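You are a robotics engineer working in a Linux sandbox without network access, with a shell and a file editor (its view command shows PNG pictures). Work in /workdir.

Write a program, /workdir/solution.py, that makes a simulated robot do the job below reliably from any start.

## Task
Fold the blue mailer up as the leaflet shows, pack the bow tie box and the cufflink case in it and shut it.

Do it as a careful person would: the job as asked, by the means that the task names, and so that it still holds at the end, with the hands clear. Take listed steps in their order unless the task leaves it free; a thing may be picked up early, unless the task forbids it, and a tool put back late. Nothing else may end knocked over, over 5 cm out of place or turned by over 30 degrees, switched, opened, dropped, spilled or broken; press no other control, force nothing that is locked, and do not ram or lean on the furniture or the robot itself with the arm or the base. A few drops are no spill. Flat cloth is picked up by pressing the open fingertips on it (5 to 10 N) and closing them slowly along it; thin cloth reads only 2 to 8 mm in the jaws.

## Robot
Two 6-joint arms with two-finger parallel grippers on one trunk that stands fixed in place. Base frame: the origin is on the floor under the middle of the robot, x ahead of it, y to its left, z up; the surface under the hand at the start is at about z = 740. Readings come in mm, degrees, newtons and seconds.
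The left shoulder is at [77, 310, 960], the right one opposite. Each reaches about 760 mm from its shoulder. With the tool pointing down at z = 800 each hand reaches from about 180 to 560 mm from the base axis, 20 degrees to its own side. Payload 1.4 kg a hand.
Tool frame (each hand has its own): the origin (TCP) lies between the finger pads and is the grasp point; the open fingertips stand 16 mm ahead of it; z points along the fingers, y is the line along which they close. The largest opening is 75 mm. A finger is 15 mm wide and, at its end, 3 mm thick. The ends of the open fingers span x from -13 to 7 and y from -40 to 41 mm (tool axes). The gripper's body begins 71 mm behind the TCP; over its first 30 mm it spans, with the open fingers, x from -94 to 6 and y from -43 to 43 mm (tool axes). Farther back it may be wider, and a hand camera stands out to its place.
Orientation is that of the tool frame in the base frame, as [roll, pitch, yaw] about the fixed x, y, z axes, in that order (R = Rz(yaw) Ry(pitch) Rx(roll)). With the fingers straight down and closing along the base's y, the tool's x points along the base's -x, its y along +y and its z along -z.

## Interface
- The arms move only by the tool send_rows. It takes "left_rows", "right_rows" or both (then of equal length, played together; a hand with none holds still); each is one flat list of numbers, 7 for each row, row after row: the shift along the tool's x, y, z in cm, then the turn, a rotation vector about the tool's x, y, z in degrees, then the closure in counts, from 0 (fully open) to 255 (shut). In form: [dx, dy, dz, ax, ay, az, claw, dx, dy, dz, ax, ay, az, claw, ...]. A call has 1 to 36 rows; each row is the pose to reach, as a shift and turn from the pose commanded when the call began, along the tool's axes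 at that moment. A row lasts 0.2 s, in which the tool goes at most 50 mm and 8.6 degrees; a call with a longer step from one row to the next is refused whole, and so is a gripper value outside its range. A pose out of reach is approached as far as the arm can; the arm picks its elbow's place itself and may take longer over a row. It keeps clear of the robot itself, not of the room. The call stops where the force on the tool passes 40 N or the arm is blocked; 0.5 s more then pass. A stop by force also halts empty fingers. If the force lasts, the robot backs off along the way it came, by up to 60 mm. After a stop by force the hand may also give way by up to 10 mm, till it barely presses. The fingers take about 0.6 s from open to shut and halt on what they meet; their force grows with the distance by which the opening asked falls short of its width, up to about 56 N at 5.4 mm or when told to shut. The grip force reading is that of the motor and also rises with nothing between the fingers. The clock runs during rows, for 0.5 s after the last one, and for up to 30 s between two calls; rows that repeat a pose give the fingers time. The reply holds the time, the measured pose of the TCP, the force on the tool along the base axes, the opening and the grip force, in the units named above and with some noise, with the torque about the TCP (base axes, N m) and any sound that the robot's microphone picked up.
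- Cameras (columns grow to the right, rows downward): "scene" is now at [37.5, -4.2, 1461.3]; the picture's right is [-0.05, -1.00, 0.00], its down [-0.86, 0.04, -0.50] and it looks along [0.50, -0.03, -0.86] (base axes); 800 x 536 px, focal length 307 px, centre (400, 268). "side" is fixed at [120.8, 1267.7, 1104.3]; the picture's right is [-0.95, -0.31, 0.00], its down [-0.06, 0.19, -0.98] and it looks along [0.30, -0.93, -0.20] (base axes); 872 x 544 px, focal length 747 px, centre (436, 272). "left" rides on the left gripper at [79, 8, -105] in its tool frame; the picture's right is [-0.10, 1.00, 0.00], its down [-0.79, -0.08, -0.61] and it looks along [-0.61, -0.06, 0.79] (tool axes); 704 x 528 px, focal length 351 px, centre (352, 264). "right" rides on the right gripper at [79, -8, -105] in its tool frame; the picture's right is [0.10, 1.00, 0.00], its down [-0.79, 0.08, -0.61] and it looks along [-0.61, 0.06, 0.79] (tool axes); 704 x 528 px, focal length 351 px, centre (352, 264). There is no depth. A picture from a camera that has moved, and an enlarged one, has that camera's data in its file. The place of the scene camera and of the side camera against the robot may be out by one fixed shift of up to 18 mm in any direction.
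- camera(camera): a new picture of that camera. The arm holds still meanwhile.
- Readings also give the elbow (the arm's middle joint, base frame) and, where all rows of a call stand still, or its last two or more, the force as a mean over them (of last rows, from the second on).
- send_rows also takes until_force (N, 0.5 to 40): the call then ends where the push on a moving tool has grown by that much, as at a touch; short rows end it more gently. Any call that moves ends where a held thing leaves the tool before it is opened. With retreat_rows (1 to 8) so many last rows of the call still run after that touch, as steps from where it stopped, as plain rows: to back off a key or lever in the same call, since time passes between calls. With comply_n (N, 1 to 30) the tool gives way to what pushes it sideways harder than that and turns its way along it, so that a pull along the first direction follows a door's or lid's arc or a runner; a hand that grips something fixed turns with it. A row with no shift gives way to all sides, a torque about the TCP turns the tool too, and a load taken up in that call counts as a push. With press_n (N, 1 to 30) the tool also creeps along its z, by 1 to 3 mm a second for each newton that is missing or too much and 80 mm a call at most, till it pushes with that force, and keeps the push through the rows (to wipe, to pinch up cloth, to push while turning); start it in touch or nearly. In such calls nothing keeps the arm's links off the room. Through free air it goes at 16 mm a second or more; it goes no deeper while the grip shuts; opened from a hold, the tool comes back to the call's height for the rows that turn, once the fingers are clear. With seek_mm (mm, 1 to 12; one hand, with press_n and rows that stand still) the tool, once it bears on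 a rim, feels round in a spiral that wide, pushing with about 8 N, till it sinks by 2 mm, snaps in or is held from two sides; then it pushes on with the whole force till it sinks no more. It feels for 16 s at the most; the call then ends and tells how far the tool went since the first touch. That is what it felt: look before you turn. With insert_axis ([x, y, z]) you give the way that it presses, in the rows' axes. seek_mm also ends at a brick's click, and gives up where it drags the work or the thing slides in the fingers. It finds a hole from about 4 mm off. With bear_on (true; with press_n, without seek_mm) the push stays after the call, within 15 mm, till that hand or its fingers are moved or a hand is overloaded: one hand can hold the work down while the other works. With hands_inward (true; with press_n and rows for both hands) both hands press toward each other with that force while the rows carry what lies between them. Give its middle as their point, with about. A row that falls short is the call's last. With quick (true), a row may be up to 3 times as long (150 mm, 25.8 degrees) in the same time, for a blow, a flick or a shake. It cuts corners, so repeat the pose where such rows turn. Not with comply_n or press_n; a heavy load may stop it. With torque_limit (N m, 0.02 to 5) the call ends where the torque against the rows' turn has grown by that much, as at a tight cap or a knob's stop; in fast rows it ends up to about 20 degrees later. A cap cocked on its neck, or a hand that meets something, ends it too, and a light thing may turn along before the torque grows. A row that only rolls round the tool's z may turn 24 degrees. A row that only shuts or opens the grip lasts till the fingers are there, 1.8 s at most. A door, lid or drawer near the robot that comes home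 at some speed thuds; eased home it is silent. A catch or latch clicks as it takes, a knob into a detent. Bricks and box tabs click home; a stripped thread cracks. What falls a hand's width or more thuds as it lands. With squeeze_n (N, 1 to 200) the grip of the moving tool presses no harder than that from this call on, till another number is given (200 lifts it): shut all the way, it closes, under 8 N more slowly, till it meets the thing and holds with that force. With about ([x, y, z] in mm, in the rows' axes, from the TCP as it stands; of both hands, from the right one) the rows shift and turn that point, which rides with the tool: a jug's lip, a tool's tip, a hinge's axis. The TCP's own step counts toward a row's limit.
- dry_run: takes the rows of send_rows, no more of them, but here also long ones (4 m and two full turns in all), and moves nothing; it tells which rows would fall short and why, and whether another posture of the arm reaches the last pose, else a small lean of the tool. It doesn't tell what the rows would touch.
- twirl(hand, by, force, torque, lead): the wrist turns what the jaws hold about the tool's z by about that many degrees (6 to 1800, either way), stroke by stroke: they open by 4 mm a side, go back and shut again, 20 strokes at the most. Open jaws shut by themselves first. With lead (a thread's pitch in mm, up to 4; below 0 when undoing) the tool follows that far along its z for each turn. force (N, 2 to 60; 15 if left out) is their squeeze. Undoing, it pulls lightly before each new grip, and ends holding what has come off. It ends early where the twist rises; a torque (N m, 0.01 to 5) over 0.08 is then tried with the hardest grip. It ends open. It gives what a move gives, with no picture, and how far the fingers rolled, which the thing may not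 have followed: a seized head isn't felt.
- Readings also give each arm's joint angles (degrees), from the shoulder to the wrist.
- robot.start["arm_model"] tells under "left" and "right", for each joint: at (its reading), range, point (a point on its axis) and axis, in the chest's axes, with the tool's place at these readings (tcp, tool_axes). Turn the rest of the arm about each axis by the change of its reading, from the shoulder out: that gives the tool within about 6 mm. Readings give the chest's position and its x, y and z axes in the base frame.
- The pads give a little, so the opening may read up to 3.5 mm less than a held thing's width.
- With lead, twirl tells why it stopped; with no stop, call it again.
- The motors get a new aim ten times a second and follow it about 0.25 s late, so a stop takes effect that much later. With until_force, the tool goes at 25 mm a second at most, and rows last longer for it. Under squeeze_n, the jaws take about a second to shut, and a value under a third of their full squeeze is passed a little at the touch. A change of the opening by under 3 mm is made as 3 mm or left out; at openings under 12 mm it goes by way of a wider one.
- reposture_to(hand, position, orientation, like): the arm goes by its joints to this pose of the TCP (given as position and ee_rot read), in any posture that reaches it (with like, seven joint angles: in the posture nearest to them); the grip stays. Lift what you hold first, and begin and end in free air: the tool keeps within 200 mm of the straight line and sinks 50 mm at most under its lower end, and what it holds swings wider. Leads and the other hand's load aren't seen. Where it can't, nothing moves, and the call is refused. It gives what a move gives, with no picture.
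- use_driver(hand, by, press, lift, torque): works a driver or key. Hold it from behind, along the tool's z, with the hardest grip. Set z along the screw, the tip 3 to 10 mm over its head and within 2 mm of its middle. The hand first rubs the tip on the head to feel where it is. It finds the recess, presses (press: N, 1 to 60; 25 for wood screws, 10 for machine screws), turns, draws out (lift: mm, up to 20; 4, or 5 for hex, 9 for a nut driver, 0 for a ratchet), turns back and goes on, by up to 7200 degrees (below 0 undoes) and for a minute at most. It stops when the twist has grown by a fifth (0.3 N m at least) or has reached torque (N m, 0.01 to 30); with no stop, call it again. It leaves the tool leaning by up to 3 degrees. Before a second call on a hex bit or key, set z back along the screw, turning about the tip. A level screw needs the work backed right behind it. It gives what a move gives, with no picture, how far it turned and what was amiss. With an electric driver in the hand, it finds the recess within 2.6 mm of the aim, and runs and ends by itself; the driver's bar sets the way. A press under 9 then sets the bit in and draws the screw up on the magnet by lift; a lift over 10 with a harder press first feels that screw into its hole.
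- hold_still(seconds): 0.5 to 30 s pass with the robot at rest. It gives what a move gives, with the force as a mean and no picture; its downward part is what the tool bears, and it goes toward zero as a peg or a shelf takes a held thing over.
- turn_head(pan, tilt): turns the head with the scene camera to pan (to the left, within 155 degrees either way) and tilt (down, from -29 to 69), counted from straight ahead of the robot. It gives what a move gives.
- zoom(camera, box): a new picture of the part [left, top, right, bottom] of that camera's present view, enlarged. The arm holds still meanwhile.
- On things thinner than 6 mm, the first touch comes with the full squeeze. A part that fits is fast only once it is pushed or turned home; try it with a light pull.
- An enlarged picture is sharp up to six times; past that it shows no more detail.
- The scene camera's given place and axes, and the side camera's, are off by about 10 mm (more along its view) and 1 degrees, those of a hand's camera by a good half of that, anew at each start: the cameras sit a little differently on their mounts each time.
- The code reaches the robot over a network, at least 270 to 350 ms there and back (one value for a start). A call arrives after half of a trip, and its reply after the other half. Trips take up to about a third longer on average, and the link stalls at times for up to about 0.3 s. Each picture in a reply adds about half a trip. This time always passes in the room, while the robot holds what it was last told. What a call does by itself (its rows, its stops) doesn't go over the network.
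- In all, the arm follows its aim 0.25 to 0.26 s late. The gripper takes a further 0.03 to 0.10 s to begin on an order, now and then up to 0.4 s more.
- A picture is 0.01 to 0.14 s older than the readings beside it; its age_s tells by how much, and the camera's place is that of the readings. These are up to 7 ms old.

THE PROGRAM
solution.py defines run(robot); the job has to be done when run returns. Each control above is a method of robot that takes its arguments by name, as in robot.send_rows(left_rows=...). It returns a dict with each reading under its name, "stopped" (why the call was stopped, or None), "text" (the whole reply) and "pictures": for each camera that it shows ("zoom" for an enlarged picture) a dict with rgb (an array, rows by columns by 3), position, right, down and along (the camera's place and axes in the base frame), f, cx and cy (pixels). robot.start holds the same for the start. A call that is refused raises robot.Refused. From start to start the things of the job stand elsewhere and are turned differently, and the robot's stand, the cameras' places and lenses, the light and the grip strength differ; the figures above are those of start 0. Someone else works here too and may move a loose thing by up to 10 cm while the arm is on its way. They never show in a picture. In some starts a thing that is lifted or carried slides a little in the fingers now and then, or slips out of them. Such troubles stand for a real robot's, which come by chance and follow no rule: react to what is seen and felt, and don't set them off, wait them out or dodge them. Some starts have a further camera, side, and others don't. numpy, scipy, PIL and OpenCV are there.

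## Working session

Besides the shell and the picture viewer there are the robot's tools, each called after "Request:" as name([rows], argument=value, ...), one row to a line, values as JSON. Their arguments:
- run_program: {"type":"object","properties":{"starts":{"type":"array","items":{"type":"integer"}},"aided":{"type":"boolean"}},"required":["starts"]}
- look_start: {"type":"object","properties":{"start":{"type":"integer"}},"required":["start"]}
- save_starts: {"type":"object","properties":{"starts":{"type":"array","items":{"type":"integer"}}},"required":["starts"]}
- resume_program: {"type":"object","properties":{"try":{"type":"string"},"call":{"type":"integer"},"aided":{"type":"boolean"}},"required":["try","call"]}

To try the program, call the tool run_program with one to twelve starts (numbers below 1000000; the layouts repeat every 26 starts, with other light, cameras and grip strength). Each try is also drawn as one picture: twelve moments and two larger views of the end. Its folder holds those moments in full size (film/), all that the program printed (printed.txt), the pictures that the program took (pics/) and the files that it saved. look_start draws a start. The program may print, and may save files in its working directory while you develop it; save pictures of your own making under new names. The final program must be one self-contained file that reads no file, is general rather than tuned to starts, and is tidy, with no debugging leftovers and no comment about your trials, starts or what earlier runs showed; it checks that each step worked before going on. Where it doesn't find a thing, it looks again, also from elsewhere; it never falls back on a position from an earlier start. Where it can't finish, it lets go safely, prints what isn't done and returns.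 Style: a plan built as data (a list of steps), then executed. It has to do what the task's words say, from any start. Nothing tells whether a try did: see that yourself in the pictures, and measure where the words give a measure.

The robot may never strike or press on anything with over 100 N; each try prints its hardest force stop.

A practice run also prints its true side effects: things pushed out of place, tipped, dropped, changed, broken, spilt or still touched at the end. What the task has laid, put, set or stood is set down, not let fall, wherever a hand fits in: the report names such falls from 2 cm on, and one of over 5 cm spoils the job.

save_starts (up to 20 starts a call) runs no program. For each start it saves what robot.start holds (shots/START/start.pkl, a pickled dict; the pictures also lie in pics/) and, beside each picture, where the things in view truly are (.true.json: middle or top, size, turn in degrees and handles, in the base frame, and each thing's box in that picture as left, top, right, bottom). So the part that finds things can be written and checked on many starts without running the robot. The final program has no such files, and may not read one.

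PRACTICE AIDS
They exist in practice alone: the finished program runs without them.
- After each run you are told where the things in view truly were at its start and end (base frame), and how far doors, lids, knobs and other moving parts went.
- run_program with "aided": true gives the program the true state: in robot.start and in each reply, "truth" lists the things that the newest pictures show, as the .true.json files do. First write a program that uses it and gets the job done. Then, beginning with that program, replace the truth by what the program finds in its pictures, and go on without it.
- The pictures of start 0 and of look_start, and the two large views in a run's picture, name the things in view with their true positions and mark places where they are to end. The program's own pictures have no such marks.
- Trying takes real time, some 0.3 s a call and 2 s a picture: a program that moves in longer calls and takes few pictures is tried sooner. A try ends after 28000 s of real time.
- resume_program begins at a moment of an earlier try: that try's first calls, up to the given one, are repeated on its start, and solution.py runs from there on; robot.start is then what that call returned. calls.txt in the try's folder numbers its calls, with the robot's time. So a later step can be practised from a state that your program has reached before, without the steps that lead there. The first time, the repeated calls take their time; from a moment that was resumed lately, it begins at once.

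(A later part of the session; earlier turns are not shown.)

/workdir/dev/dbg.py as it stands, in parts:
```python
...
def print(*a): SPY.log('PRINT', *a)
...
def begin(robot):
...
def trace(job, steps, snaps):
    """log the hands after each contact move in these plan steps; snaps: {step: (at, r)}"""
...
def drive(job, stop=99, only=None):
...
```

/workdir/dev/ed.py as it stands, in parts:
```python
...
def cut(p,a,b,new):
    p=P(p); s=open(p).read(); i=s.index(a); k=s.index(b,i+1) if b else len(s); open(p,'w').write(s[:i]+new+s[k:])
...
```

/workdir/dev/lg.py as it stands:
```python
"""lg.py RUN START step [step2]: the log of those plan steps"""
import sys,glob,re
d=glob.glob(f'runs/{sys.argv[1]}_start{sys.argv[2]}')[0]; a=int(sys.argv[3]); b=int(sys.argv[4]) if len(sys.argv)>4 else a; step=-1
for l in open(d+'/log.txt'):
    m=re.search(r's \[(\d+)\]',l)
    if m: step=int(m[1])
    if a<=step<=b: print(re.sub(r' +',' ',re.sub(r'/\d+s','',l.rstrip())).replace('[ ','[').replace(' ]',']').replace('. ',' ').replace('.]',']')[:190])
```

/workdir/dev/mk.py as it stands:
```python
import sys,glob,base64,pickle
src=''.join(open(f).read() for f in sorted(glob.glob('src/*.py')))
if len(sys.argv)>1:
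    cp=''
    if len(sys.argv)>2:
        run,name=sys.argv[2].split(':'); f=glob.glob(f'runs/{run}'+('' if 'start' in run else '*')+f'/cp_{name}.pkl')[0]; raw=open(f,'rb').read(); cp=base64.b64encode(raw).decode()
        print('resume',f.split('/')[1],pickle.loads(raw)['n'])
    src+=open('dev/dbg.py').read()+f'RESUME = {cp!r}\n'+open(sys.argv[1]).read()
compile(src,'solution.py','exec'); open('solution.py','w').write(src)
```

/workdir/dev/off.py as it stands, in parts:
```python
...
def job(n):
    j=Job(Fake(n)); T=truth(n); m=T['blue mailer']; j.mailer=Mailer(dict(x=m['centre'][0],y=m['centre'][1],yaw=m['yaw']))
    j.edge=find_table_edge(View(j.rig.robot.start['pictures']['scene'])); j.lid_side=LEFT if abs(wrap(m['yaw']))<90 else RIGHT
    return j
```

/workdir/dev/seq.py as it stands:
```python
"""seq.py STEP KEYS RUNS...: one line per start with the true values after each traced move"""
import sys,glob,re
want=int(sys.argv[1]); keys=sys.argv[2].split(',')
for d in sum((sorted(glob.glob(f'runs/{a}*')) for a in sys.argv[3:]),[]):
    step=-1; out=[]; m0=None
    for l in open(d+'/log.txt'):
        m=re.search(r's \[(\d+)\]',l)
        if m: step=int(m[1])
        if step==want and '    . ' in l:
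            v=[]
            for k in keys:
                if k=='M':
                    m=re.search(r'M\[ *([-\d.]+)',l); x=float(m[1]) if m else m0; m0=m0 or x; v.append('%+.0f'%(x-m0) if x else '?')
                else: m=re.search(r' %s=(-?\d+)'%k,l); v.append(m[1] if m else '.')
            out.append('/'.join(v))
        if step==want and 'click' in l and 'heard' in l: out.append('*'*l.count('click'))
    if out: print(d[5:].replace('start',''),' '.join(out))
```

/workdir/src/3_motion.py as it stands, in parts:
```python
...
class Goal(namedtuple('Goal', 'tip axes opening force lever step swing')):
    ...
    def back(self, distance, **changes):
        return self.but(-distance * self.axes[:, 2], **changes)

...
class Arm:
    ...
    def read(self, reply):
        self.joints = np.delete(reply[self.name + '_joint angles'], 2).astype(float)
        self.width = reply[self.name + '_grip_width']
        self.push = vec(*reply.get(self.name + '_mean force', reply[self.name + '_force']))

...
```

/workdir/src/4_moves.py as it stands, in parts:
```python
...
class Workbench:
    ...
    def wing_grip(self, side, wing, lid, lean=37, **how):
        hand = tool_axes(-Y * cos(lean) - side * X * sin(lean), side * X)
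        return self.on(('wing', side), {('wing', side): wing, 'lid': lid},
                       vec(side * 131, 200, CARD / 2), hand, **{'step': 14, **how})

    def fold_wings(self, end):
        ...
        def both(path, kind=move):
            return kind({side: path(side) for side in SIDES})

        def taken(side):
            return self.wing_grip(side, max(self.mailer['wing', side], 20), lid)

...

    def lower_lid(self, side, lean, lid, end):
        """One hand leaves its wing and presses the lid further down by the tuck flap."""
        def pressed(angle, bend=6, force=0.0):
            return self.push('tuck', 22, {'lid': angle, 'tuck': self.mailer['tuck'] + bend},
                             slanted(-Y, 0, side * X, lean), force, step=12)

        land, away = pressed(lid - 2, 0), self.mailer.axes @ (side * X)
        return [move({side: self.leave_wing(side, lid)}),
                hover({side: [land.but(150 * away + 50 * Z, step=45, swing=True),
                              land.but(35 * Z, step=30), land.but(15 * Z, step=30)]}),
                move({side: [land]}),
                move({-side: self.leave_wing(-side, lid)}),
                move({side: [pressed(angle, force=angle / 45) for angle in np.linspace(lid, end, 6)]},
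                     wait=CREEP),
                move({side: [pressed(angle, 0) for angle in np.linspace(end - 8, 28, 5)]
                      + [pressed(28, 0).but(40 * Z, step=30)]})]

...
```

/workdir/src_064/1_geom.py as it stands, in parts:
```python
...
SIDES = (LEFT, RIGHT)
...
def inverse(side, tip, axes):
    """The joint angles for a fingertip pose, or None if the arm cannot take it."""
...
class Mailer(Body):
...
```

```bash
cd /workdir && python3 dev/seq.py 19 M,bow,cuf 064 066 062; echo; python3 dev/lg.py 066 37 18 20 | cut -c1-220 | head -60
```

```text
064_14 +0/./. -1/./. +1/./. +1/./. +1/./. +0/./. +0/./. +0/./.
064_27 +0/./. -2/./. +1/./. +2/./. +1/./. +1/./. +1/./. +1/./.
064_30 +0/./. -1/./. +3/./. +3/./. +2/./. +1/./. +1/./. +1/./.
064_32 +0/./. -1/./. +1/./. +0/./. +0/./. -1/./. -1/./. -1/./.
064_33 +0/./. -2/./. +1/./. +1/./. +1/./. +1/./. +0/./. +0/./.
064_34 +0/./. +0/./. +2/./. +2/./. +2/./. +2/./. +1/./. +1/./.
064_37 +0/./. -1/./. +3/./. -1/./. -2/./. -3/./. -3/./. -3/./.
064_39 +0/./. +1/./. +4/./. +4/./. +4/./. +3/./. +3/./. +3/./.
064_41 +0/./. +0/./. +3/./. +3/./. +3/./. +1/./. -8/./. -8/./.
064_42 +0/./. -1/./. +1/./. +1/./. +4/./. +4/./. +4/./. +4/./.
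066_37 +0/32/-24 -1/32/-25 +1/32/-25 +0/32/-25 -1/32/-25 -2/32/-26 -2/32/-26 -2/32/-26
062_17 +0/./. -2/./. +0/./. -3/./. -6/./. -6/./. -6/./. -6/./.
062_2 +0/./. +0/./. +5/./. +5/./. +5/./. +4/./. +4/./. +4/./.
062_23 +0/./. +1/./. +6/./. +3/./. +3/./. +2/./. +2/./. +2/./.
062_3 +0/./. +0/./. +5/./. +4/./. +3/./. +3/./. +3/./. +3/./.
062_5 +0/./. -1/./. +1/./. +1/./. +1/./. +1/./. +1/./. +1/./.
062_9 +0/./. -2/./. -2/./. -3/./. -3/./. -4/./. -4/./. -4/./.

257 [18] pack the cufflink case
259 item cuf 0.87 [375.7 -458.6 89.5] err [-12.3 6.4 0.5] z751 t0
261 item cuf 1.00 [372 -467.1 90.3] err [-16 -2.1 1.3] z751 t0
262  r[468.5 -31.2 34.4] F[2 4 -2] w74.8 M[431 0 741] y-91 t0 bow=28 bow[459 9 752] y-91 t0 cuf=-35 cuf[388 -465 751] y89 t0
263  r[471.7 -28.9 8.2] F[-3 -2 7] w74.5 M[431 0 741] y-91 t0 bow=28 bow[459 9 752] y-91 t0 cuf=-35 cuf[388 -465 751] y89 t0
264  r[473.3 -27.5 6.9] F[-2 -4 8] w65.8 M[431 0 741] y-91 t0 bow=28 bow[459 9 752] y-91 t0 cuf=-34 cuf[389 -466 751] y90 t0
265  r[8.9 -18.7 28] F[-0 1 1] w65.8 M[431 0 741] y-91 t0 bow=28 bow[459 9 752] y-91 t0 cuf=-29 cuf[402 -9 774] y88 t2
266  r[10.3 -17.4 28.3] F[1 -1 1] w65.8 M[431 0 741] y-91 t0 bow=28 bow[459 9 752] y-91 t0 cuf=-28 cuf[403 -11 774] y88 t2
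267  r[9.5 -3 7.6] F[4 -4 3] w65.8 M[432 0 741] y-91 t0 bow=32 bow[464 9 752] y-91 t0 cuf=-16 cuf[416 -8 754] y89 t1
268  r[9.4 -2.5 8.5] F[-1 1 0] w71.6 M[432 0 741] y-91 t0 bow=32 bow[464 9 752] y-91 t0 cuf=-16 cuf[416 -8 754] y89 t0
269  r[11.8 -3.4 89.2] F[0 1 -3] w71.6 M[432 0 741] y-91 t0 bow=32 bow[464 9 752] y-91 t0 cuf=-16 cuf[416 -9 754] y89 t0
270  r[184 -1.1 90.3] F[-3 7 -0] w71.6 M[432 0 741] y-91 t0 bow=32 bow[464 9 752] y-91 t0 cuf=-16 cuf[416 -9 754] y89 t0
272 see 0.91 [418.5 1.8 268.8] err [-13.5 1.8 -0.2] t0 B=90/?
274 item cuf 0.98 [401.5 -7.1 89] err [-14.5 1.9 0] z754 t0 uv [9.3 -16.8]
274 [19] fold the wings into the box
278  r[126.8 36.7 139.2] F[0 6 0] w2.0 l[-126.3 37.9 135.8] F[-0 6 0] w2.0 lw=20 rw=20 L=4 M[431 0 742] y-92 t0 bow=32 cuf=-24
279  r[85.6 8.6 137] F[4 -2 1] w2.0 l[-84.4 6.9 134.5] F[-5 -3 -1] w2.0 lw=90 rw=93 L=4 T=12 M[430 -1 742] y-90 t0 bow=32 cuf=-25
280  r[86.9 -21.2 101.9] F[-1 -1 1] w2.0 l[-92.1 -21.2 98.9] F[1 1 0] w2.3 lw=88 rw=89 M[432 4 742] y-90 t1 bow=32 cuf=-25
281  r[178.8 -50.2 128.7] F[-3 2 -3] w18.0 lw=88 L=36 rw=88 T=12 M[431 2 742] y-91 t1 bow=32 cuf=-25
283  r[-0.3 -25.7 176] F[-2 1 3] w0.0 T=14 lw=88 L=37 rw=88 M[430 2 742] y-91 t0 bow=32 cuf=-25
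284  l[-178 -52 133.2] F[2 2 -4] w18.0 T=14 L=36 lw=88 rw=88 M[429 2 741] y-91 t0 bow=32 cuf=-26
286  r[-1.4 -70.7 110.4] F[-1 2 3] w0.0 T=17 L=70 rw=89 lw=89 M[429 2 741] y-91 t0 bow=32 cuf=-26
287  r[0.6 -4 228.4] F[5 -9 -4] w0.0 T=17 lw=88 L=54 rw=88 M[429 2 741] y-91 t0 bow=32 cuf=-26
289 see 0.90 [415.8 3.5 268.9] err [-13.2 1.5 -0.1] t0 L=57/? lw=88/88 rw=85/88
291 see 0.85 [409.1 5.5 270.6] err [-19.9 3.5 1.6] t0 L=57/54 T=15/17
292 [20] fold the tuck flap
296  l[-1 66 53.3] F[3 7 -1] w0.0 r[1 -104.2 133.9] F[2 -5 -0] w0.0 T=17 L=54 lw=88 rw=88 M[429 2 741] y-91 t0 bow=32 cuf=-25
297  l[0.8 64.6 53.2] F[-1 9 2] w0.0 r[4.6 -104.7 123.9] F[-2 -3 4] w0.0 T=25 L=54 lw=88 rw=88 M[430 1 741] y-90 t0 bow=32 cuf=-25
298  l[-0.3 64.5 54.4] F[-1 5 -3] w0.0 r[7.5 -103.5 107.6] F[2 -6 5] w0.0 T=39 L=55 lw=88 rw=88 M[431 1 741] y-89 t0 bow=32 cuf=-25
299  l[-0.9 70.3 56.1] F[-3 -1 -2] w0.0 r[4.1 -90.5 90.4] F[0 -2 3] w0.0 T=57 L=54 lw=88 rw=88 M[438 3 742] y-90 t0 bow=32 cuf=-26
300  l[-2.3 70.9 56.5] F[-2 -1 0] w0.0 r[-3.4 -57.8 86.2] F[-2 -1 2] w0.0 T=95 L=42 lw=88 rw=88 M[437 6 741] y-91 t0 bow=32 cuf=-26
301  l[1.1 69.6 58.3] F[-1 7 1] w0.0 r[-3.9 -42.6 76.8] F[-0 0 1] w0.0 T=113 L=42 rw=88 lw=88 M[435 5 741] y-92 t0 bow=32 cuf=-27
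303  l[1.5 68.4 58.1] F[-1 3 -0] w0.0 r[-3.5 -42 77.1] F[-1 1 1] w0.0 T=114 L=42 rw=88 lw=88 M[434 5 741] y-92 t0 bow=32 cuf=-26
304  l[-131.6 78 77.4] F[1 4 -1] w0.0 r[60.1 -103 184.3] F[-1 2 -3] w0.0 lw=88 T=67 rw=88 L=42 M[433 4 741] y-92 t0 bow=32 cuf=-27
306 see 0.94 [420.1 5.3 268.4] err [-12.9 1.3 0.4] t0 L=45/? T=68/?
308 see 0.80 [415.1 7.2 -90.9] err [-17.9 3.2 1.1] t0 L=45/42 T=66/67
```

```bash
cd /workdir && cat dev/off.py; cat dev/ed.py; cat src/1_geom.py
```

```text
"""offline helpers: a Job with ideal arms"""
import sys,glob,pickle,json,time
G={}; exec(''.join(open(f).read() for f in sorted(glob.glob('src/*.py'))),G); globals().update(G)
np.set_printoptions(precision=1, suppress=True, linewidth=200)
class Fake:
    class Refused(Exception): pass
    def __init__(s,n): s.start=pickle.load(open(f'shots/{n}/start.pkl','rb'))
def truth(n): return {t['name']:t for t in json.load(open(f'shots/{n}/pics/000_scene.true.json'))['things']}
def job(n):
    j=Job(Fake(n)); T=truth(n); m=T['blue mailer']; j.mailer=Mailer(dict(x=m['centre'][0],y=m['centre'][1],yaw=m['yaw']))
    j.edge=find_table_edge(View(j.rig.robot.start['pictures']['scene'])); j.lid_side=LEFT if abs(wrap(m['yaw']))<90 else RIGHT
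    return j
def sub(p,a,b,n=1):
    p=P(p); s=open(p).read(); assert s.count(a)>=1,(p,a); open(p,'w').write(s.replace(a,b) if n==0 else s.replace(a,b,n))
def cut(p,a,b,new):
    p=P(p); s=open(p).read(); i=s.index(a); k=s.index(b,i+1) if b else len(s); open(p,'w').write(s[:i]+new+s[k:])
def P(p):
    import glob
    return glob.glob(f'src/{p}_*.py')[0] if isinstance(p,int) else p
"""Fold the blue mailer, pack the bow tie box and the cufflink case in it and shut it.

Lengths are in mm, angles in degrees, forces in newtons. The mailer's own frame has its origin
on the table under the middle of the floor panel, u along the floor and v toward the lid.
"""
import contextlib
import functools
import itertools
import re
from collections import namedtuple

import cv2
import numpy as np
from scipy.ndimage import map_coordinates
from scipy.spatial.transform import Rotation

TABLE = 740.0
CARD = 3.0
STAND = 200.0  # the robot's own stand hides the table up to this x
LEFT, RIGHT = -1, 1
SIDES = (LEFT, RIGHT)


class Setback(Exception):
    """A step did not have its effect."""


class OutOfReach(Setback):
    """The mailer lies where the arms cannot work on it."""


# ---------------------------------------------------------------- geometry

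def vec(*values):
    return np.array(values, float)


X, Y, Z = np.eye(3)


def sin(angle):
    return np.sin(np.radians(angle))


def cos(angle):
    return np.cos(np.radians(angle))


def wrap(angle, period=360):
    return (angle + period / 2) % period - period / 2


def unit(v):
    return v / (np.linalg.norm(v, axis=-1, keepdims=True) + 1e-12)


def turn(rotvec):
    """The matrix of a rotation vector."""
    return cv2.Rodrigues(np.radians(rotvec))[0]


def rotvec(matrix):
    return Rotation.from_matrix(matrix).as_rotvec(degrees=True)


def tool_axes(along, camera_side):
    """Tool axes with the fingers along one direction and the hand camera toward another."""
    z = unit(vec(*along))
    x = unit(vec(*camera_side) - z * np.dot(camera_side, z))
    return np.column_stack([x, np.cross(z, x), z])


def solve(residuals, x, mean, sigma, scale, rounds=3):
    """Gauss-Newton with a Cauchy loss on the residuals and a normal prior on x."""
    x = np.array(x, float)
    for _ in range(rounds):
        r = residuals(x)
        slopes = np.column_stack([(residuals(x + d) - r) / 0.02 for d in 0.02 * np.eye(len(x))])
        weighted = slopes.T / (scale ** 2 + r ** 2)
        prior = 1 / np.square(sigma)
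        x -= np.linalg.solve(weighted @ slopes + np.diag(prior), weighted @ r + prior * (x - mean))
    return x


# ---------------------------------------------------------------- the arm's kinematics

JOINT_MIN = vec(-148, -88, 2, -88, 2, -113)
JOINT_MAX = vec(173, 118, 175, 85, 178, 113)
LINKS = [vec(20, 0, 0), vec(0, 0, 264), vec(-60, 0, 245), vec(0, 0, 74), vec(0, 0, 0),
         vec(44, 0, 182.3)]
TCP_TO_TIP = vec(0, 0, 16)


def shoulder(side):
    return vec(60, -300 * side, 960)


def forward(side, joints):
    """The fingertip's place, the tool's axes, and each joint's place and axis."""
    place, axes, hinges = shoulder(side), np.eye(3), []
    for axis, angle, link in zip((side * Z, Y, Y, Y, side * X, side * Z),
                                 joints - vec(0, 0, 0, 0, 90, 0), LINKS):
        hinges.append((place, axes @ axis))
        axes = axes @ turn(axis * angle)
        place = place + axes @ link
    return place, axes, hinges


def inverse(side, tip, axes):
    """The joint angles for a fingertip pose, or None if the arm cannot take it."""
    wrist = tip - axes @ LINKS[5] - shoulder(side)
    swing = np.degrees(np.arctan2(wrist[1], wrist[0]))
    local = turn(-swing * Z) @ axes
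    lean = -np.degrees(np.arcsin(local[1, 2]))
    pitch = np.degrees(np.arctan2(local[0, 2], local[2, 2])) % 360
    rest = turn(-lean * X) @ turn(-pitch * Y) @ local
    roll = np.degrees(np.arctan2(rest[1, 0], rest[0, 0]))
    out = np.hypot(*wrist[:2]) - LINKS[0][0] - LINKS[3][2] * sin(pitch)
    up = wrist[2] - LINKS[3][2] * cos(pitch)
    upper, fore = LINKS[1][2], np.linalg.norm(LINKS[2])
    bend = (out ** 2 + up ** 2 - upper ** 2 - fore ** 2) / (2 * upper * fore)
    if abs(bend) > 0.985:
        return None
    lift = np.degrees(np.arctan2(out, up)
                      - np.arctan2(fore * np.sqrt(1 - bend ** 2), upper + fore * bend))
    elbow = np.degrees(np.arccos(bend) + np.arctan2(-LINKS[2][0], LINKS[2][2]))
    joints = vec(side * swing, lift, elbow, pitch - lift - elbow, 90 + side * lean, side * roll)
    return joints if np.all((joints > JOINT_MIN) & (joints < JOINT_MAX)) else None


# ---------------------------------------------------------------- the mailer

Panel = namedtuple('Panel', 'parent hinge outward outline')


def blank_panels():
    """The panels of the flat blank, parents first. Paired ones are named (name, side)."""
    def across(*half):
        return list(half) + [(-u, v) for u, v in reversed(half)]

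    def along(*half):
        return list(half) + [(u, -v) for u, v in reversed(half)]

    def panel(parent, hinge, outward, outline):
        outline = np.array(outline, float)
        if cv2.contourArea(outline.astype(np.float32), oriented=True) < 0:
            outline = outline[::-1]
        return Panel(parent, hinge * outward + CARD / 2 * Z, outward, outline)

    panels = {
        'floor': panel(None, 0, Y, across((98.2, -59), (98.2, 59))),
        'front': panel('floor', 59, -Y, across((95, -126), (95, -59))),
        'back': panel('floor', 59, Y, across((95, 59), (95, 126))),
        'lid': panel('back', 126, Y, across((87, 126), (87, 240.6))),
        'tuck': panel('lid', 240.6, Y, across((82, 240.6), (82, 281), (76, 296), (62, 301.5))),
    }
    ear = [(95, 61.5), (144, 61.5), (149, 67), (149, 108), (124.5, 122), (95, 124)]
    wing = [(87, 129), (104, 133.5), (117, 142), (127, 153), (144, 178), (144, 213.5), (87, 234)]
    for s in SIDES:
        for name, parent, hinge, outline in (
                ('front ear', 'front', 95, [(u, -v) for u, v in ear]),
                ('back ear', 'back', 95, ear),
                ('wing', 'lid', 87, wing),
                ('outer', 'floor', 98.2, along((98.2, 60.5), (165.3, 60.5))),
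                ('top', ('outer', s), 165.3, along((165.3, 56), (172, 56))),
                ('inner', ('top', s), 172, along((172, 56), (236, 53)))):
            panels[name, s] = panel(parent, hinge, s * X, [(s * u, v) for u, v in outline])
    return panels


PANELS = blank_panels()
SWING = {name: (-3, 104) for name in PANELS} | {'lid': (-5, 94), 'tuck': (-3, 125)} \
    | {(wall + ' ear', side): (-35, 104) for wall in ('front', 'back') for side in SIDES}
PLACE = ('x', 'y', 'yaw')


class Body:
    """Something that stands on the table; its state holds x, y, yaw and any crease angles."""

    def __init__(self, state):
        self.state = dict(state)

    def __getitem__(self, key):
        return self.state.get(key, 0.0)

    def but(self, changes):
        return type(self)({**self.state, **dict(changes)})

    @property
    def origin(self):
        return vec(self['x'], self['y'], TABLE)

    @property
    def axes(self):
        return turn(self['yaw'] * Z)

    def world(self, point):
        return self.origin + np.asarray(point, float) @ self.axes.T

    def local(self, point):
        return (point - self.origin) @ self.axes


class Mailer(Body):
    def frames(self):
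        """For each panel, the turn and shift that take the flat blank to its place."""
        frames = {'floor': (self.axes, self.origin)}
        for name, panel in PANELS.items():
            if panel.parent:
                axes, origin = frames[panel.parent]
                fold = turn(self[name] * vec(panel.outward[1], -panel.outward[0], 0))
                frames[name] = axes @ fold, origin + axes @ (panel.hinge - fold @ panel.hinge)
        return frames

    def corners(self):
        """Each panel's corners in the base frame."""
        return [origin + PANELS[name].outline @ axes[:, :2].T + CARD / 2 * axes[:, 2]
                for name, (axes, origin) in self.frames().items()]

    def floor_under(self, point):
        """The height of what a thing at this point rests on."""
        return CARD if np.all(np.abs(self.local(point)[:2]) < (95, 59)) else 0.0
```

```bash
cd /workdir && cat > dev/t1.py <<'E'
exec(open('dev/off.py').read())
j=job(0)
for x,y,yaw in ((424,0,-90),(435,20,-96),(435,-20,-84),(413,0,-90)):
  j.mailer=Mailer(dict(x=x,y=y,yaw=yaw,back=89,front=88,lid=4))
  for w in (0,5,10,20,45,93):
    out=[]
    for s in SIDES:
        g=j.wing_grip(s,w,5)
        for gg in (g,g.back(65)):
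            q=inverse(s,gg.tip,gg.axes); out.append(None if q is None else q.round())
    print(x,y,yaw,w,*out)
E
python3 dev/t1.py; python3 dev/lg.py 064 37 19 19 | cut -c1-200;  python3 dev/lg.py 064 41 19 19 | cut -c1-200
```

```text
424 0 -90 0 [ 13.  31.  87.  49.  55. -74.] [  8.  28.  79.  63.  54. -80.] [ 13.  31.  87.  49.  55. -74.] [  8.  28.  79.  63.  54. -80.]
424 0 -90 5 [ 13.  28.  92.  43.  56. -68.] [  8.  24.  86.  57.  55. -74.] [ 13.  28.  92.  43.  56. -68.] [  8.  24.  86.  57.  55. -74.]
424 0 -90 10 [ 14.  25.  97.  38.  58. -61.] [  9.  20.  92.  51.  56. -67.] [ 14.  25.  97.  38.  58. -61.] [  9.  20.  92.  51.  56. -67.]
424 0 -90 20 [ 15.  20. 105.  28.  62. -49.] [ 11.  12. 102.  40.  59. -54.] [ 15.  20. 105.  28.  62. -49.] [ 11.  12. 102.  40.  59. -54.]
424 0 -90 45 [ 22.  12. 118.  12.  77. -20.] [ 19.   0. 119.  23.  76. -22.] [ 22.  12. 118.  12.  77. -20.] [ 19.   0. 119.  23.  76. -22.]
424 0 -90 93 [ 37.  16. 113.  18. 115.  33.] [ 42.   6. 112.  30. 117.  37.] [ 37.  16. 113.  18. 115.  33.] [ 42.   6. 112.  30. 117.  37.]
435 20 -96 0 [ 10.  39.  73.  61.  53. -85.] [  5.  39.  62.  76.  53. -91.] [ 16.  28.  91.  41.  57. -64.] [ 11.  23.  86.  55.  56. -70.]
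435 20 -96 5 [ 10.  36.  79.  54.  54. -78.] [  5.  34.  70.  69.  53. -85.] [ 16.  25.  96.  36.  59. -58.] [ 11.  19.  92.  49.  57. -63.]
435 20 -96 10 [ 11.  33.  85.  48.  55. -72.] [  6.  29.  78.  62.  54. -78.] [ 17.  23. 100.  31.  61. -52.] [ 12.  16.  97.  44.  59. -57.]
435 20 -96 20 [ 12.  27.  95.  37.  58. -59.] [  7.  21.  91.  49.  56. -65.] [ 19.  19. 107.  23.  66. -40.] [ 15.  10. 106.  34.  64. -44.]
435 20 -96 45 [ 17.  17. 112.  16.  71. -29.] [ 13.   6. 113.  27.  69. -32.] [ 26.  13. 117.  10.  84. -12.] [ 25.   0. 119.  21.  83. -13.]
435 20 -96 93 [ 32.  16. 114.  13. 108.  23.] [ 35.   4. 115.  24. 110.  26.] [ 40.  21. 106.  24. 120.  41.] [ 45.  12. 104.  36. 122.  47.]
435 -20 -84 0 [ 16.  28.  91.  41.  57. -64.] [ 11.  23.  86.  55.  56. -70.] [ 10.  39.  73.  61.  53. -85.] [  5.  39.  62.  76.  53. -91.]
435 -20 -84 5 [ 16.  25.  96.  36.  59. -58.] [ 11.  19.  92.  49.  57. -63.] [ 10.  36.  79.  54.  54. -78.] [  5.  34.  70.  69.  53. -85.]
435 -20 -84 10 [ 17.  23. 100.  31.  61. -52.] [ 12.  16.  97.  44.  59. -57.] [ 11.  33.  85.  48.  55. -72.] [  6.  29.  78.  62.  54. -78.]
435 -20 -84 20 [ 19.  19. 107.  23.  66. -40.] [ 15.  10. 106.  34.  64. -44.] [ 12.  27.  95.  37.  58. -59.] [  7.  21.  91.  49.  56. -65.]
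435 -20 -84 45 [ 26.  13. 117.  10.  84. -12.] [ 25.   0. 119.  21.  83. -13.] [ 17.  17. 112.  16.  71. -29.] [ 13.   6. 113.  27.  69. -32.]
435 -20 -84 93 [ 40.  21. 106.  24. 120.  41.] [ 45.  12. 104.  36. 122.  47.] [ 32.  16. 114.  13. 108.  23.] [ 35.   4. 115.  24. 110.  26.]
413 0 -90 0 [ 13.  29.  90.  47.  55. -74.] [  8.  25.  83.  62.  54. -80.] [ 13.  29.  90.  47.  55. -74.] [  8.  25.  83.  62.  54. -80.]
413 0 -90 5 [ 14.  26.  95.  42.  56. -67.] [  8.  21.  90.  56.  55. -74.] [ 14.  26.  95.  42.  56. -67.] [  8.  21.  90.  56.  55. -74.]
413 0 -90 10 [ 14.  23. 100.  36.  58. -61.] [  9.  17.  95.  50.  56. -67.] [ 14.  23. 100.  36.  58. -61.] [  9.  17.  95.  50.  56. -67.]
413 0 -90 20 [ 16.  18. 108.  27.  62. -48.] [ 11.  10. 105.  40.  60. -54.] [ 16.  18. 108.  27.  62. -48.] [ 11.  10. 105.  40.  60. -54.]
413 0 -90 45 [ 22.  10. 120.  11.  78. -19.] [ 20.  -2. 121.  23.  76. -21.] [ 22.  10. 120.  11.  78. -19.] [ 20.  -2. 121.  23.  76. -21.]
413 0 -90 93 [ 38.  14. 115.  18. 116.  34.] [ 43.   5. 114.  30. 118.  38.] [ 38.  14. 115.  18. 116.  34.] [ 43.   5. 114.  30. 118.  38.]
288 [19] fold the wings into the box
292  r[126.3 37.2 141.7] F[0 6 1] w2.0 l[-126.9 35.2 133.7] F[-1 6 0] w2.0 lw=19 rw=20 L=4 M[428 -1 742] y-91 t0
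293  r[85.4 9 139.4] F[6 -4 -0] w2.0 l[-84.1 4.1 131.8] F[-2 -1 -1] w2.0 lw=90 rw=94 L=4 T=11 M[427 -2 742] y-90 t0
294  r[83.5 -21.1 103.2] F[-1 -3 8] w2.0 l[-92.7 -23.8 94.9] F[4 1 1] w2.3 lw=88 rw=90 M[431 6 742] y-89 t1
295  r[176.1 -50.9 130.3] F[-3 1 -5] w18.0 lw=88 L=37 rw=88 T=11 M[427 3 742] y-91 t1
297  r[-1 -26.7 174.2] F[5 -7 -2] w0.0 T=12 lw=88 L=37 rw=88 M[426 2 742] y-91 t0
298  l[-179 -54.3 125] F[3 2 -4] w18.0 T=13 L=36 lw=88 rw=88 M[425 2 741] y-92 t0
300  r[-2 -71.8 109.8] F[-1 2 3] w0.0 T=16 L=71 rw=89 lw=89 M[425 2 742] y-92 t0
301  r[-1.8 -7.7 227.3] F[3 -6 -4] w0.0 T=16 lw=88 L=55 rw=88 M[425 2 741] y-92 t0
303 see 0.90 [411.7 3.3 268.4] err [-13.3 1.3 0.4] t0 L=58/? lw=88/88 rw=88/88
305 see 0.84 [406.2 5.6 269.1] err [-18.8 3.6 1.1] t0 L=59/55 T=12/16
325 [19] fold the wings into the box
329  r[127.7 48.9 142.3] F[0 7 0] w1.9 l[-127.2 48 140.3] F[-0 5 0] w1.9 lw=19 rw=20 M[438 -6 742] y-90 t0
330  r[84.9 19 141.3] F[4 -4 0] w1.9 l[-84 20.1 139.8] F[-6 -4 0] w1.9 lw=93 rw=92 T=16 M[438 -6 742] y-90 t0
331  r[88.7 -11.6 107.4] F[-1 2 3] w1.9 l[-89.3 -11.4 106] F[2 -0 -1] w1.9 lw=89 rw=90 M[441 -6 742] y-90 t1
332  r[176.7 -42.6 139.2] F[-3 2 -1] w17.9 lw=89 L=32 T=16 rw=87 M[441 -6 742] y-90 t1
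334  r[-0.3 -11.4 184.5] F[-2 4 1] w0.0 T=17 lw=89 L=32 rw=87 M[441 -6 742] y-90 t1
335  l[-176.8 -41.4 138.6] F[3 1 -1] w17.9 T=17 L=31 lw=87 rw=86 M[439 -7 741] y-91 t0
337  r[-1.5 -59.2 120.5] F[-2 4 2] w0.0 T=17 L=65 rw=89 lw=89 M[430 -9 742] y-93 t0
338  r[-0.5 8.8 229.2] F[4 -10 -5] w0.0 T=17 lw=88 L=52 rw=88 M[430 -9 741] y-93 t0
340 see 0.82 [429.5 -1.8 -92.1] err [-0.5 7.2 0.9] t0 L=61/? lw=89/88 rw=89/88
342 see 0.63 [423.4 2.1 -90] err [-6.6 11.1 3] t0 L=60/52 T=13/17
```

```bash
cd /workdir && python3 - <<'E'
exec(open('dev/ed.py').read())
cut(4,"        def taken(side):\n            return self.wing_grip(side, max(","    def lower_lid",'''        def taken(side, **how):
            return self.wing_grip(side, self.mailer['wing', side], lid, **how)

        lid = self.mailer['lid']
        return [
            both(lambda s: [taken(s, opening=50).back(65, step=45, swing=True),
                            taken(s, opening=50).back(35, step=30)], hover),
            both(lambda s: [taken(s, opening=gap) for gap in (50, 38, 26, 14, 0, 0, 0)]),
            both(lambda s: [self.wing_grip(s, wing, max(lid, 6), step=10)
                            for wing in np.linspace(self.mailer['wing', s], 93, 10)[1:]]),
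            both(lambda s: [self.wing_grip(s, 93, angle) for angle in np.linspace(lid, end, 6)[1:]]
                 + [self.wing_grip(s, 89, end)])]

''')
E
ls runs/066_start37/cp_*; cat > dev/x.py <<'E'
def run(robot):
    j=begin(robot); trace(j,range(3,22),{}); drive(j,20)
E
python3 dev/mk.py dev/x.py 066_start37:19
```

```text
runs/066_start37/cp_19.pkl
runs/066_start37/cp_20.pkl
runs/066_start37/cp_21.pkl
runs/066_start37/cp_22.pkl
resume 066_start37 274
```

Request:
resume_program(try="066_start37", call=274, aided=true)

```text
start 37: the program ran to its end; ended at 695 s after 18 calls; force stops 0; side effects: none; picture: runs/067_start37/film.png
truly, at the start (base frame, mm): blue mailer middle [404.0, 32.0, 741.0], turned 125.0 degrees; bow tie box middle [418.0, 324.0, 749.0], turned 175.0 degrees; blue mailer inside top [400.0, 30.0, 743.0], turned 125.0 degrees; cufflink case middle [401.0, -388.0, 751.0], turned 32.0 degrees; blue mailer left lid wing middle [318.0, -165.0, 741.0], turned to 0.0 degrees (shut 90.0, open 0.0); blue mailer lid middle [253.0, -73.0, 741.0], turned to -0.0 degrees (shut 90.0, open 0.0); blue mailer left back ear middle [399.0, -120.0, 741.0], turned to 0.0 degrees (shut 90.0, open 0.0); blue mailer back wall middle [328.0, -21.0, 741.0], turned to -0.0 degrees (shut 90.0, open 0.0); blue mailer tuck flap middle [182.0, -124.0, 741.0], turned to -0.0 degrees (shut 90.0, open 0.0); blue mailer right wall top middle [307.0, 170.0, 741.0], turned to 0.0 degrees (shut 90.0, open 0.0); blue mailer right outer wall middle [328.0, 140.0, 741.0], turned to -0.0 degrees (shut 90.0, open 0.0); blue mailer right inner wall middle [286.0, 200.0, 741.0], turned to 0.0 degrees (shut 90.0, open 0.0); blue mailer right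 back ear middle [259.0, 79.0, 741.0], turned to 0.0 degrees (shut 90.0, open 0.0); blue mailer right front ear middle [409.0, 184.0, 741.0], turned to -0.0 degrees (shut 90.0, open 0.0); blue mailer left outer wall middle [480.0, -76.0, 741.0], turned to -0.0 degrees (shut 90.0, open 0.0); blue mailer left wall top middle [501.0, -106.0, 741.0], turned to 0.0 degrees (shut 90.0, open 0.0)
truly, at the end (base frame, mm): blue mailer middle [429.0, 3.0, 741.0], turned -91.0 degrees; cufflink case middle [411.0, -6.0, 754.0], turned 89.0 degrees; blue mailer left wall top middle [431.0, 98.0, 809.0], turned to 81.6 degrees (shut 90.0, open 0.0); blue mailer left front ear middle [398.0, 99.0, 774.0], turned to 89.5 degrees (shut 90.0, open 0.0); blue mailer left lid wing middle [427.0, 91.0, 821.0], turned to 88.4 degrees (shut 90.0, open 0.0); blue mailer left outer wall middle [431.0, 102.0, 775.0], turned to 89.6 degrees (shut 90.0, open 0.0); blue mailer right wall top middle [428.0, -92.0, 809.0], turned to 85.2 degrees (shut 90.0, open 0.0); blue mailer right front ear middle [395.0, -91.0, 774.0], turned to 89.5 degrees (shut 90.0, open 0.0); blue mailer right lid wing middle [424.0, -85.0, 821.0], turned to 88.4 degrees (shut 90.0, open 0.0); blue mailer left inner wall middle [431.0, 95.0, 777.0], turned to 97.7 degrees (shut 90.0, open 0.0); blue mailer right outer wall middle [428.0, -95.0, 775.0], turned to 89.6 degrees (shut 90.0, open 0.0); blue mailer right inner wall middle [428.0, -88.0, 776.0], turned to 94.1 degrees (shut 90.0, open 0.0)
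truly, parts that move: blue mailer left lid wing turns from 90 (shut) to 0 (open) degrees: 0 at the start, -0.4 to 90.2 on the way, 88.4 at the end; blue mailer lid turns from 90 (shut) to 0 (open) degrees: -0 at the start, -0.6 to 70.4 on the way, 54.4 at the end; blue mailer left back ear turns from 90 (shut) to 0 (open) degrees: 0 at the start, 0 to 0 on the way, 0 at the end; blue mailer back wall turns from 90 (shut) to 0 (open) degrees: -0 at the start, -0 to 91.1 on the way, 91.1 at the end; blue mailer tuck flap turns from 90 (shut) to 0 (open) degrees: -0 at the start, -0 to 16.3 on the way, 16.3 at the end; blue mailer right wall top turns from 90 (shut) to 0 (open) degrees: 0 at the start, 0 to 85.2 on the way, 85.2 at the end; blue mailer right outer wall turns from 90 (shut) to 0 (open) degrees: -0 at the start, -0 to 89.6 on the way, 89.6 at the end; blue mailer right inner wall turns from 90 (shut) to 0 (open) degrees: 0 at the start, 0 to 94.1 on the way, 94.1 at the end
```

```bash
cd /workdir && cut -c1-200 runs/067_start37/log.txt
```

```text
274/627s [19] fold the wings into the box
278/635s     . r[129.9  59.3 139. ] F[ 1. -2.  1.] w2.0 l[-127.9   58.6  136.6] F[-0.  2.  2.] w2.0 T=15 M[430.   0. 741.] y-91 t0 bow=33 cuf=-16
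279/642s     . r[ 83.8   9.6 138.4] F[ 4. -4.  0.] w2.0 l[-85.8   8.2 133.9] F[-4. -3. -0.] w2.0 lw=90 rw=94 L=4 T=10 M[430.  -1. 742.] y-90 t0 bow=32 cuf=-16
280/644s     . r[ 84.6 -21.1 101.1] F[-1. -2.  2.] w2.0 l[-92.9 -20.5  97.7] F[3. 1. 3.] w2.0 lw=88 rw=90 L=37 T=11 M[432.   5. 742.] y-90 t0 bow=32 cuf=-17
281/647s     . r[175.  -49.9 132.4] F[-3.  0.  0.] w18.0 lw=88 L=37 rw=88 T=11 M[430.   4. 742.] y-90 t0 bow=32 cuf=-17
283/654s     . r[ -2.3 -24.3 174.3] F[-3.  4.  4.] w0.0 T=12 lw=88 L=37 rw=88 M[429.   3. 741.] y-91 t0 bow=33 cuf=-17
284/657s     . l[-176.9  -50.5  132.1] F[2. 1. 1.] w18.0 T=14 L=37 lw=88 rw=88 M[430.   3. 741.] y-91 t0 bow=32 cuf=-18
286/673s     . r[ -2.3 -67.7 111. ] F[-0.  1.  2.] w0.0 T=16 L=70 rw=89 lw=89 M[430.   3. 742.] y-91 t0 bow=32 cuf=-18
287/676s     . r[ -0.9  -5.4 227.9] F[ 2. -4. -2.] w0.0 T=16 lw=88 L=54 rw=88 M[429.   3. 741.] y-91 t0 bow=33 cuf=-18
289/680s   see 0.81 [416.5   4.7 269.3] err [-12.5   1.7   0.3] t0 L=57/? lw=91/88 rw=86/88 
291/687s   see 0.82 [409.6   6.7 270.9] err [-19.4   3.7   1.9] t0 L=57/54 T=15/16 
292/694s DONE
```

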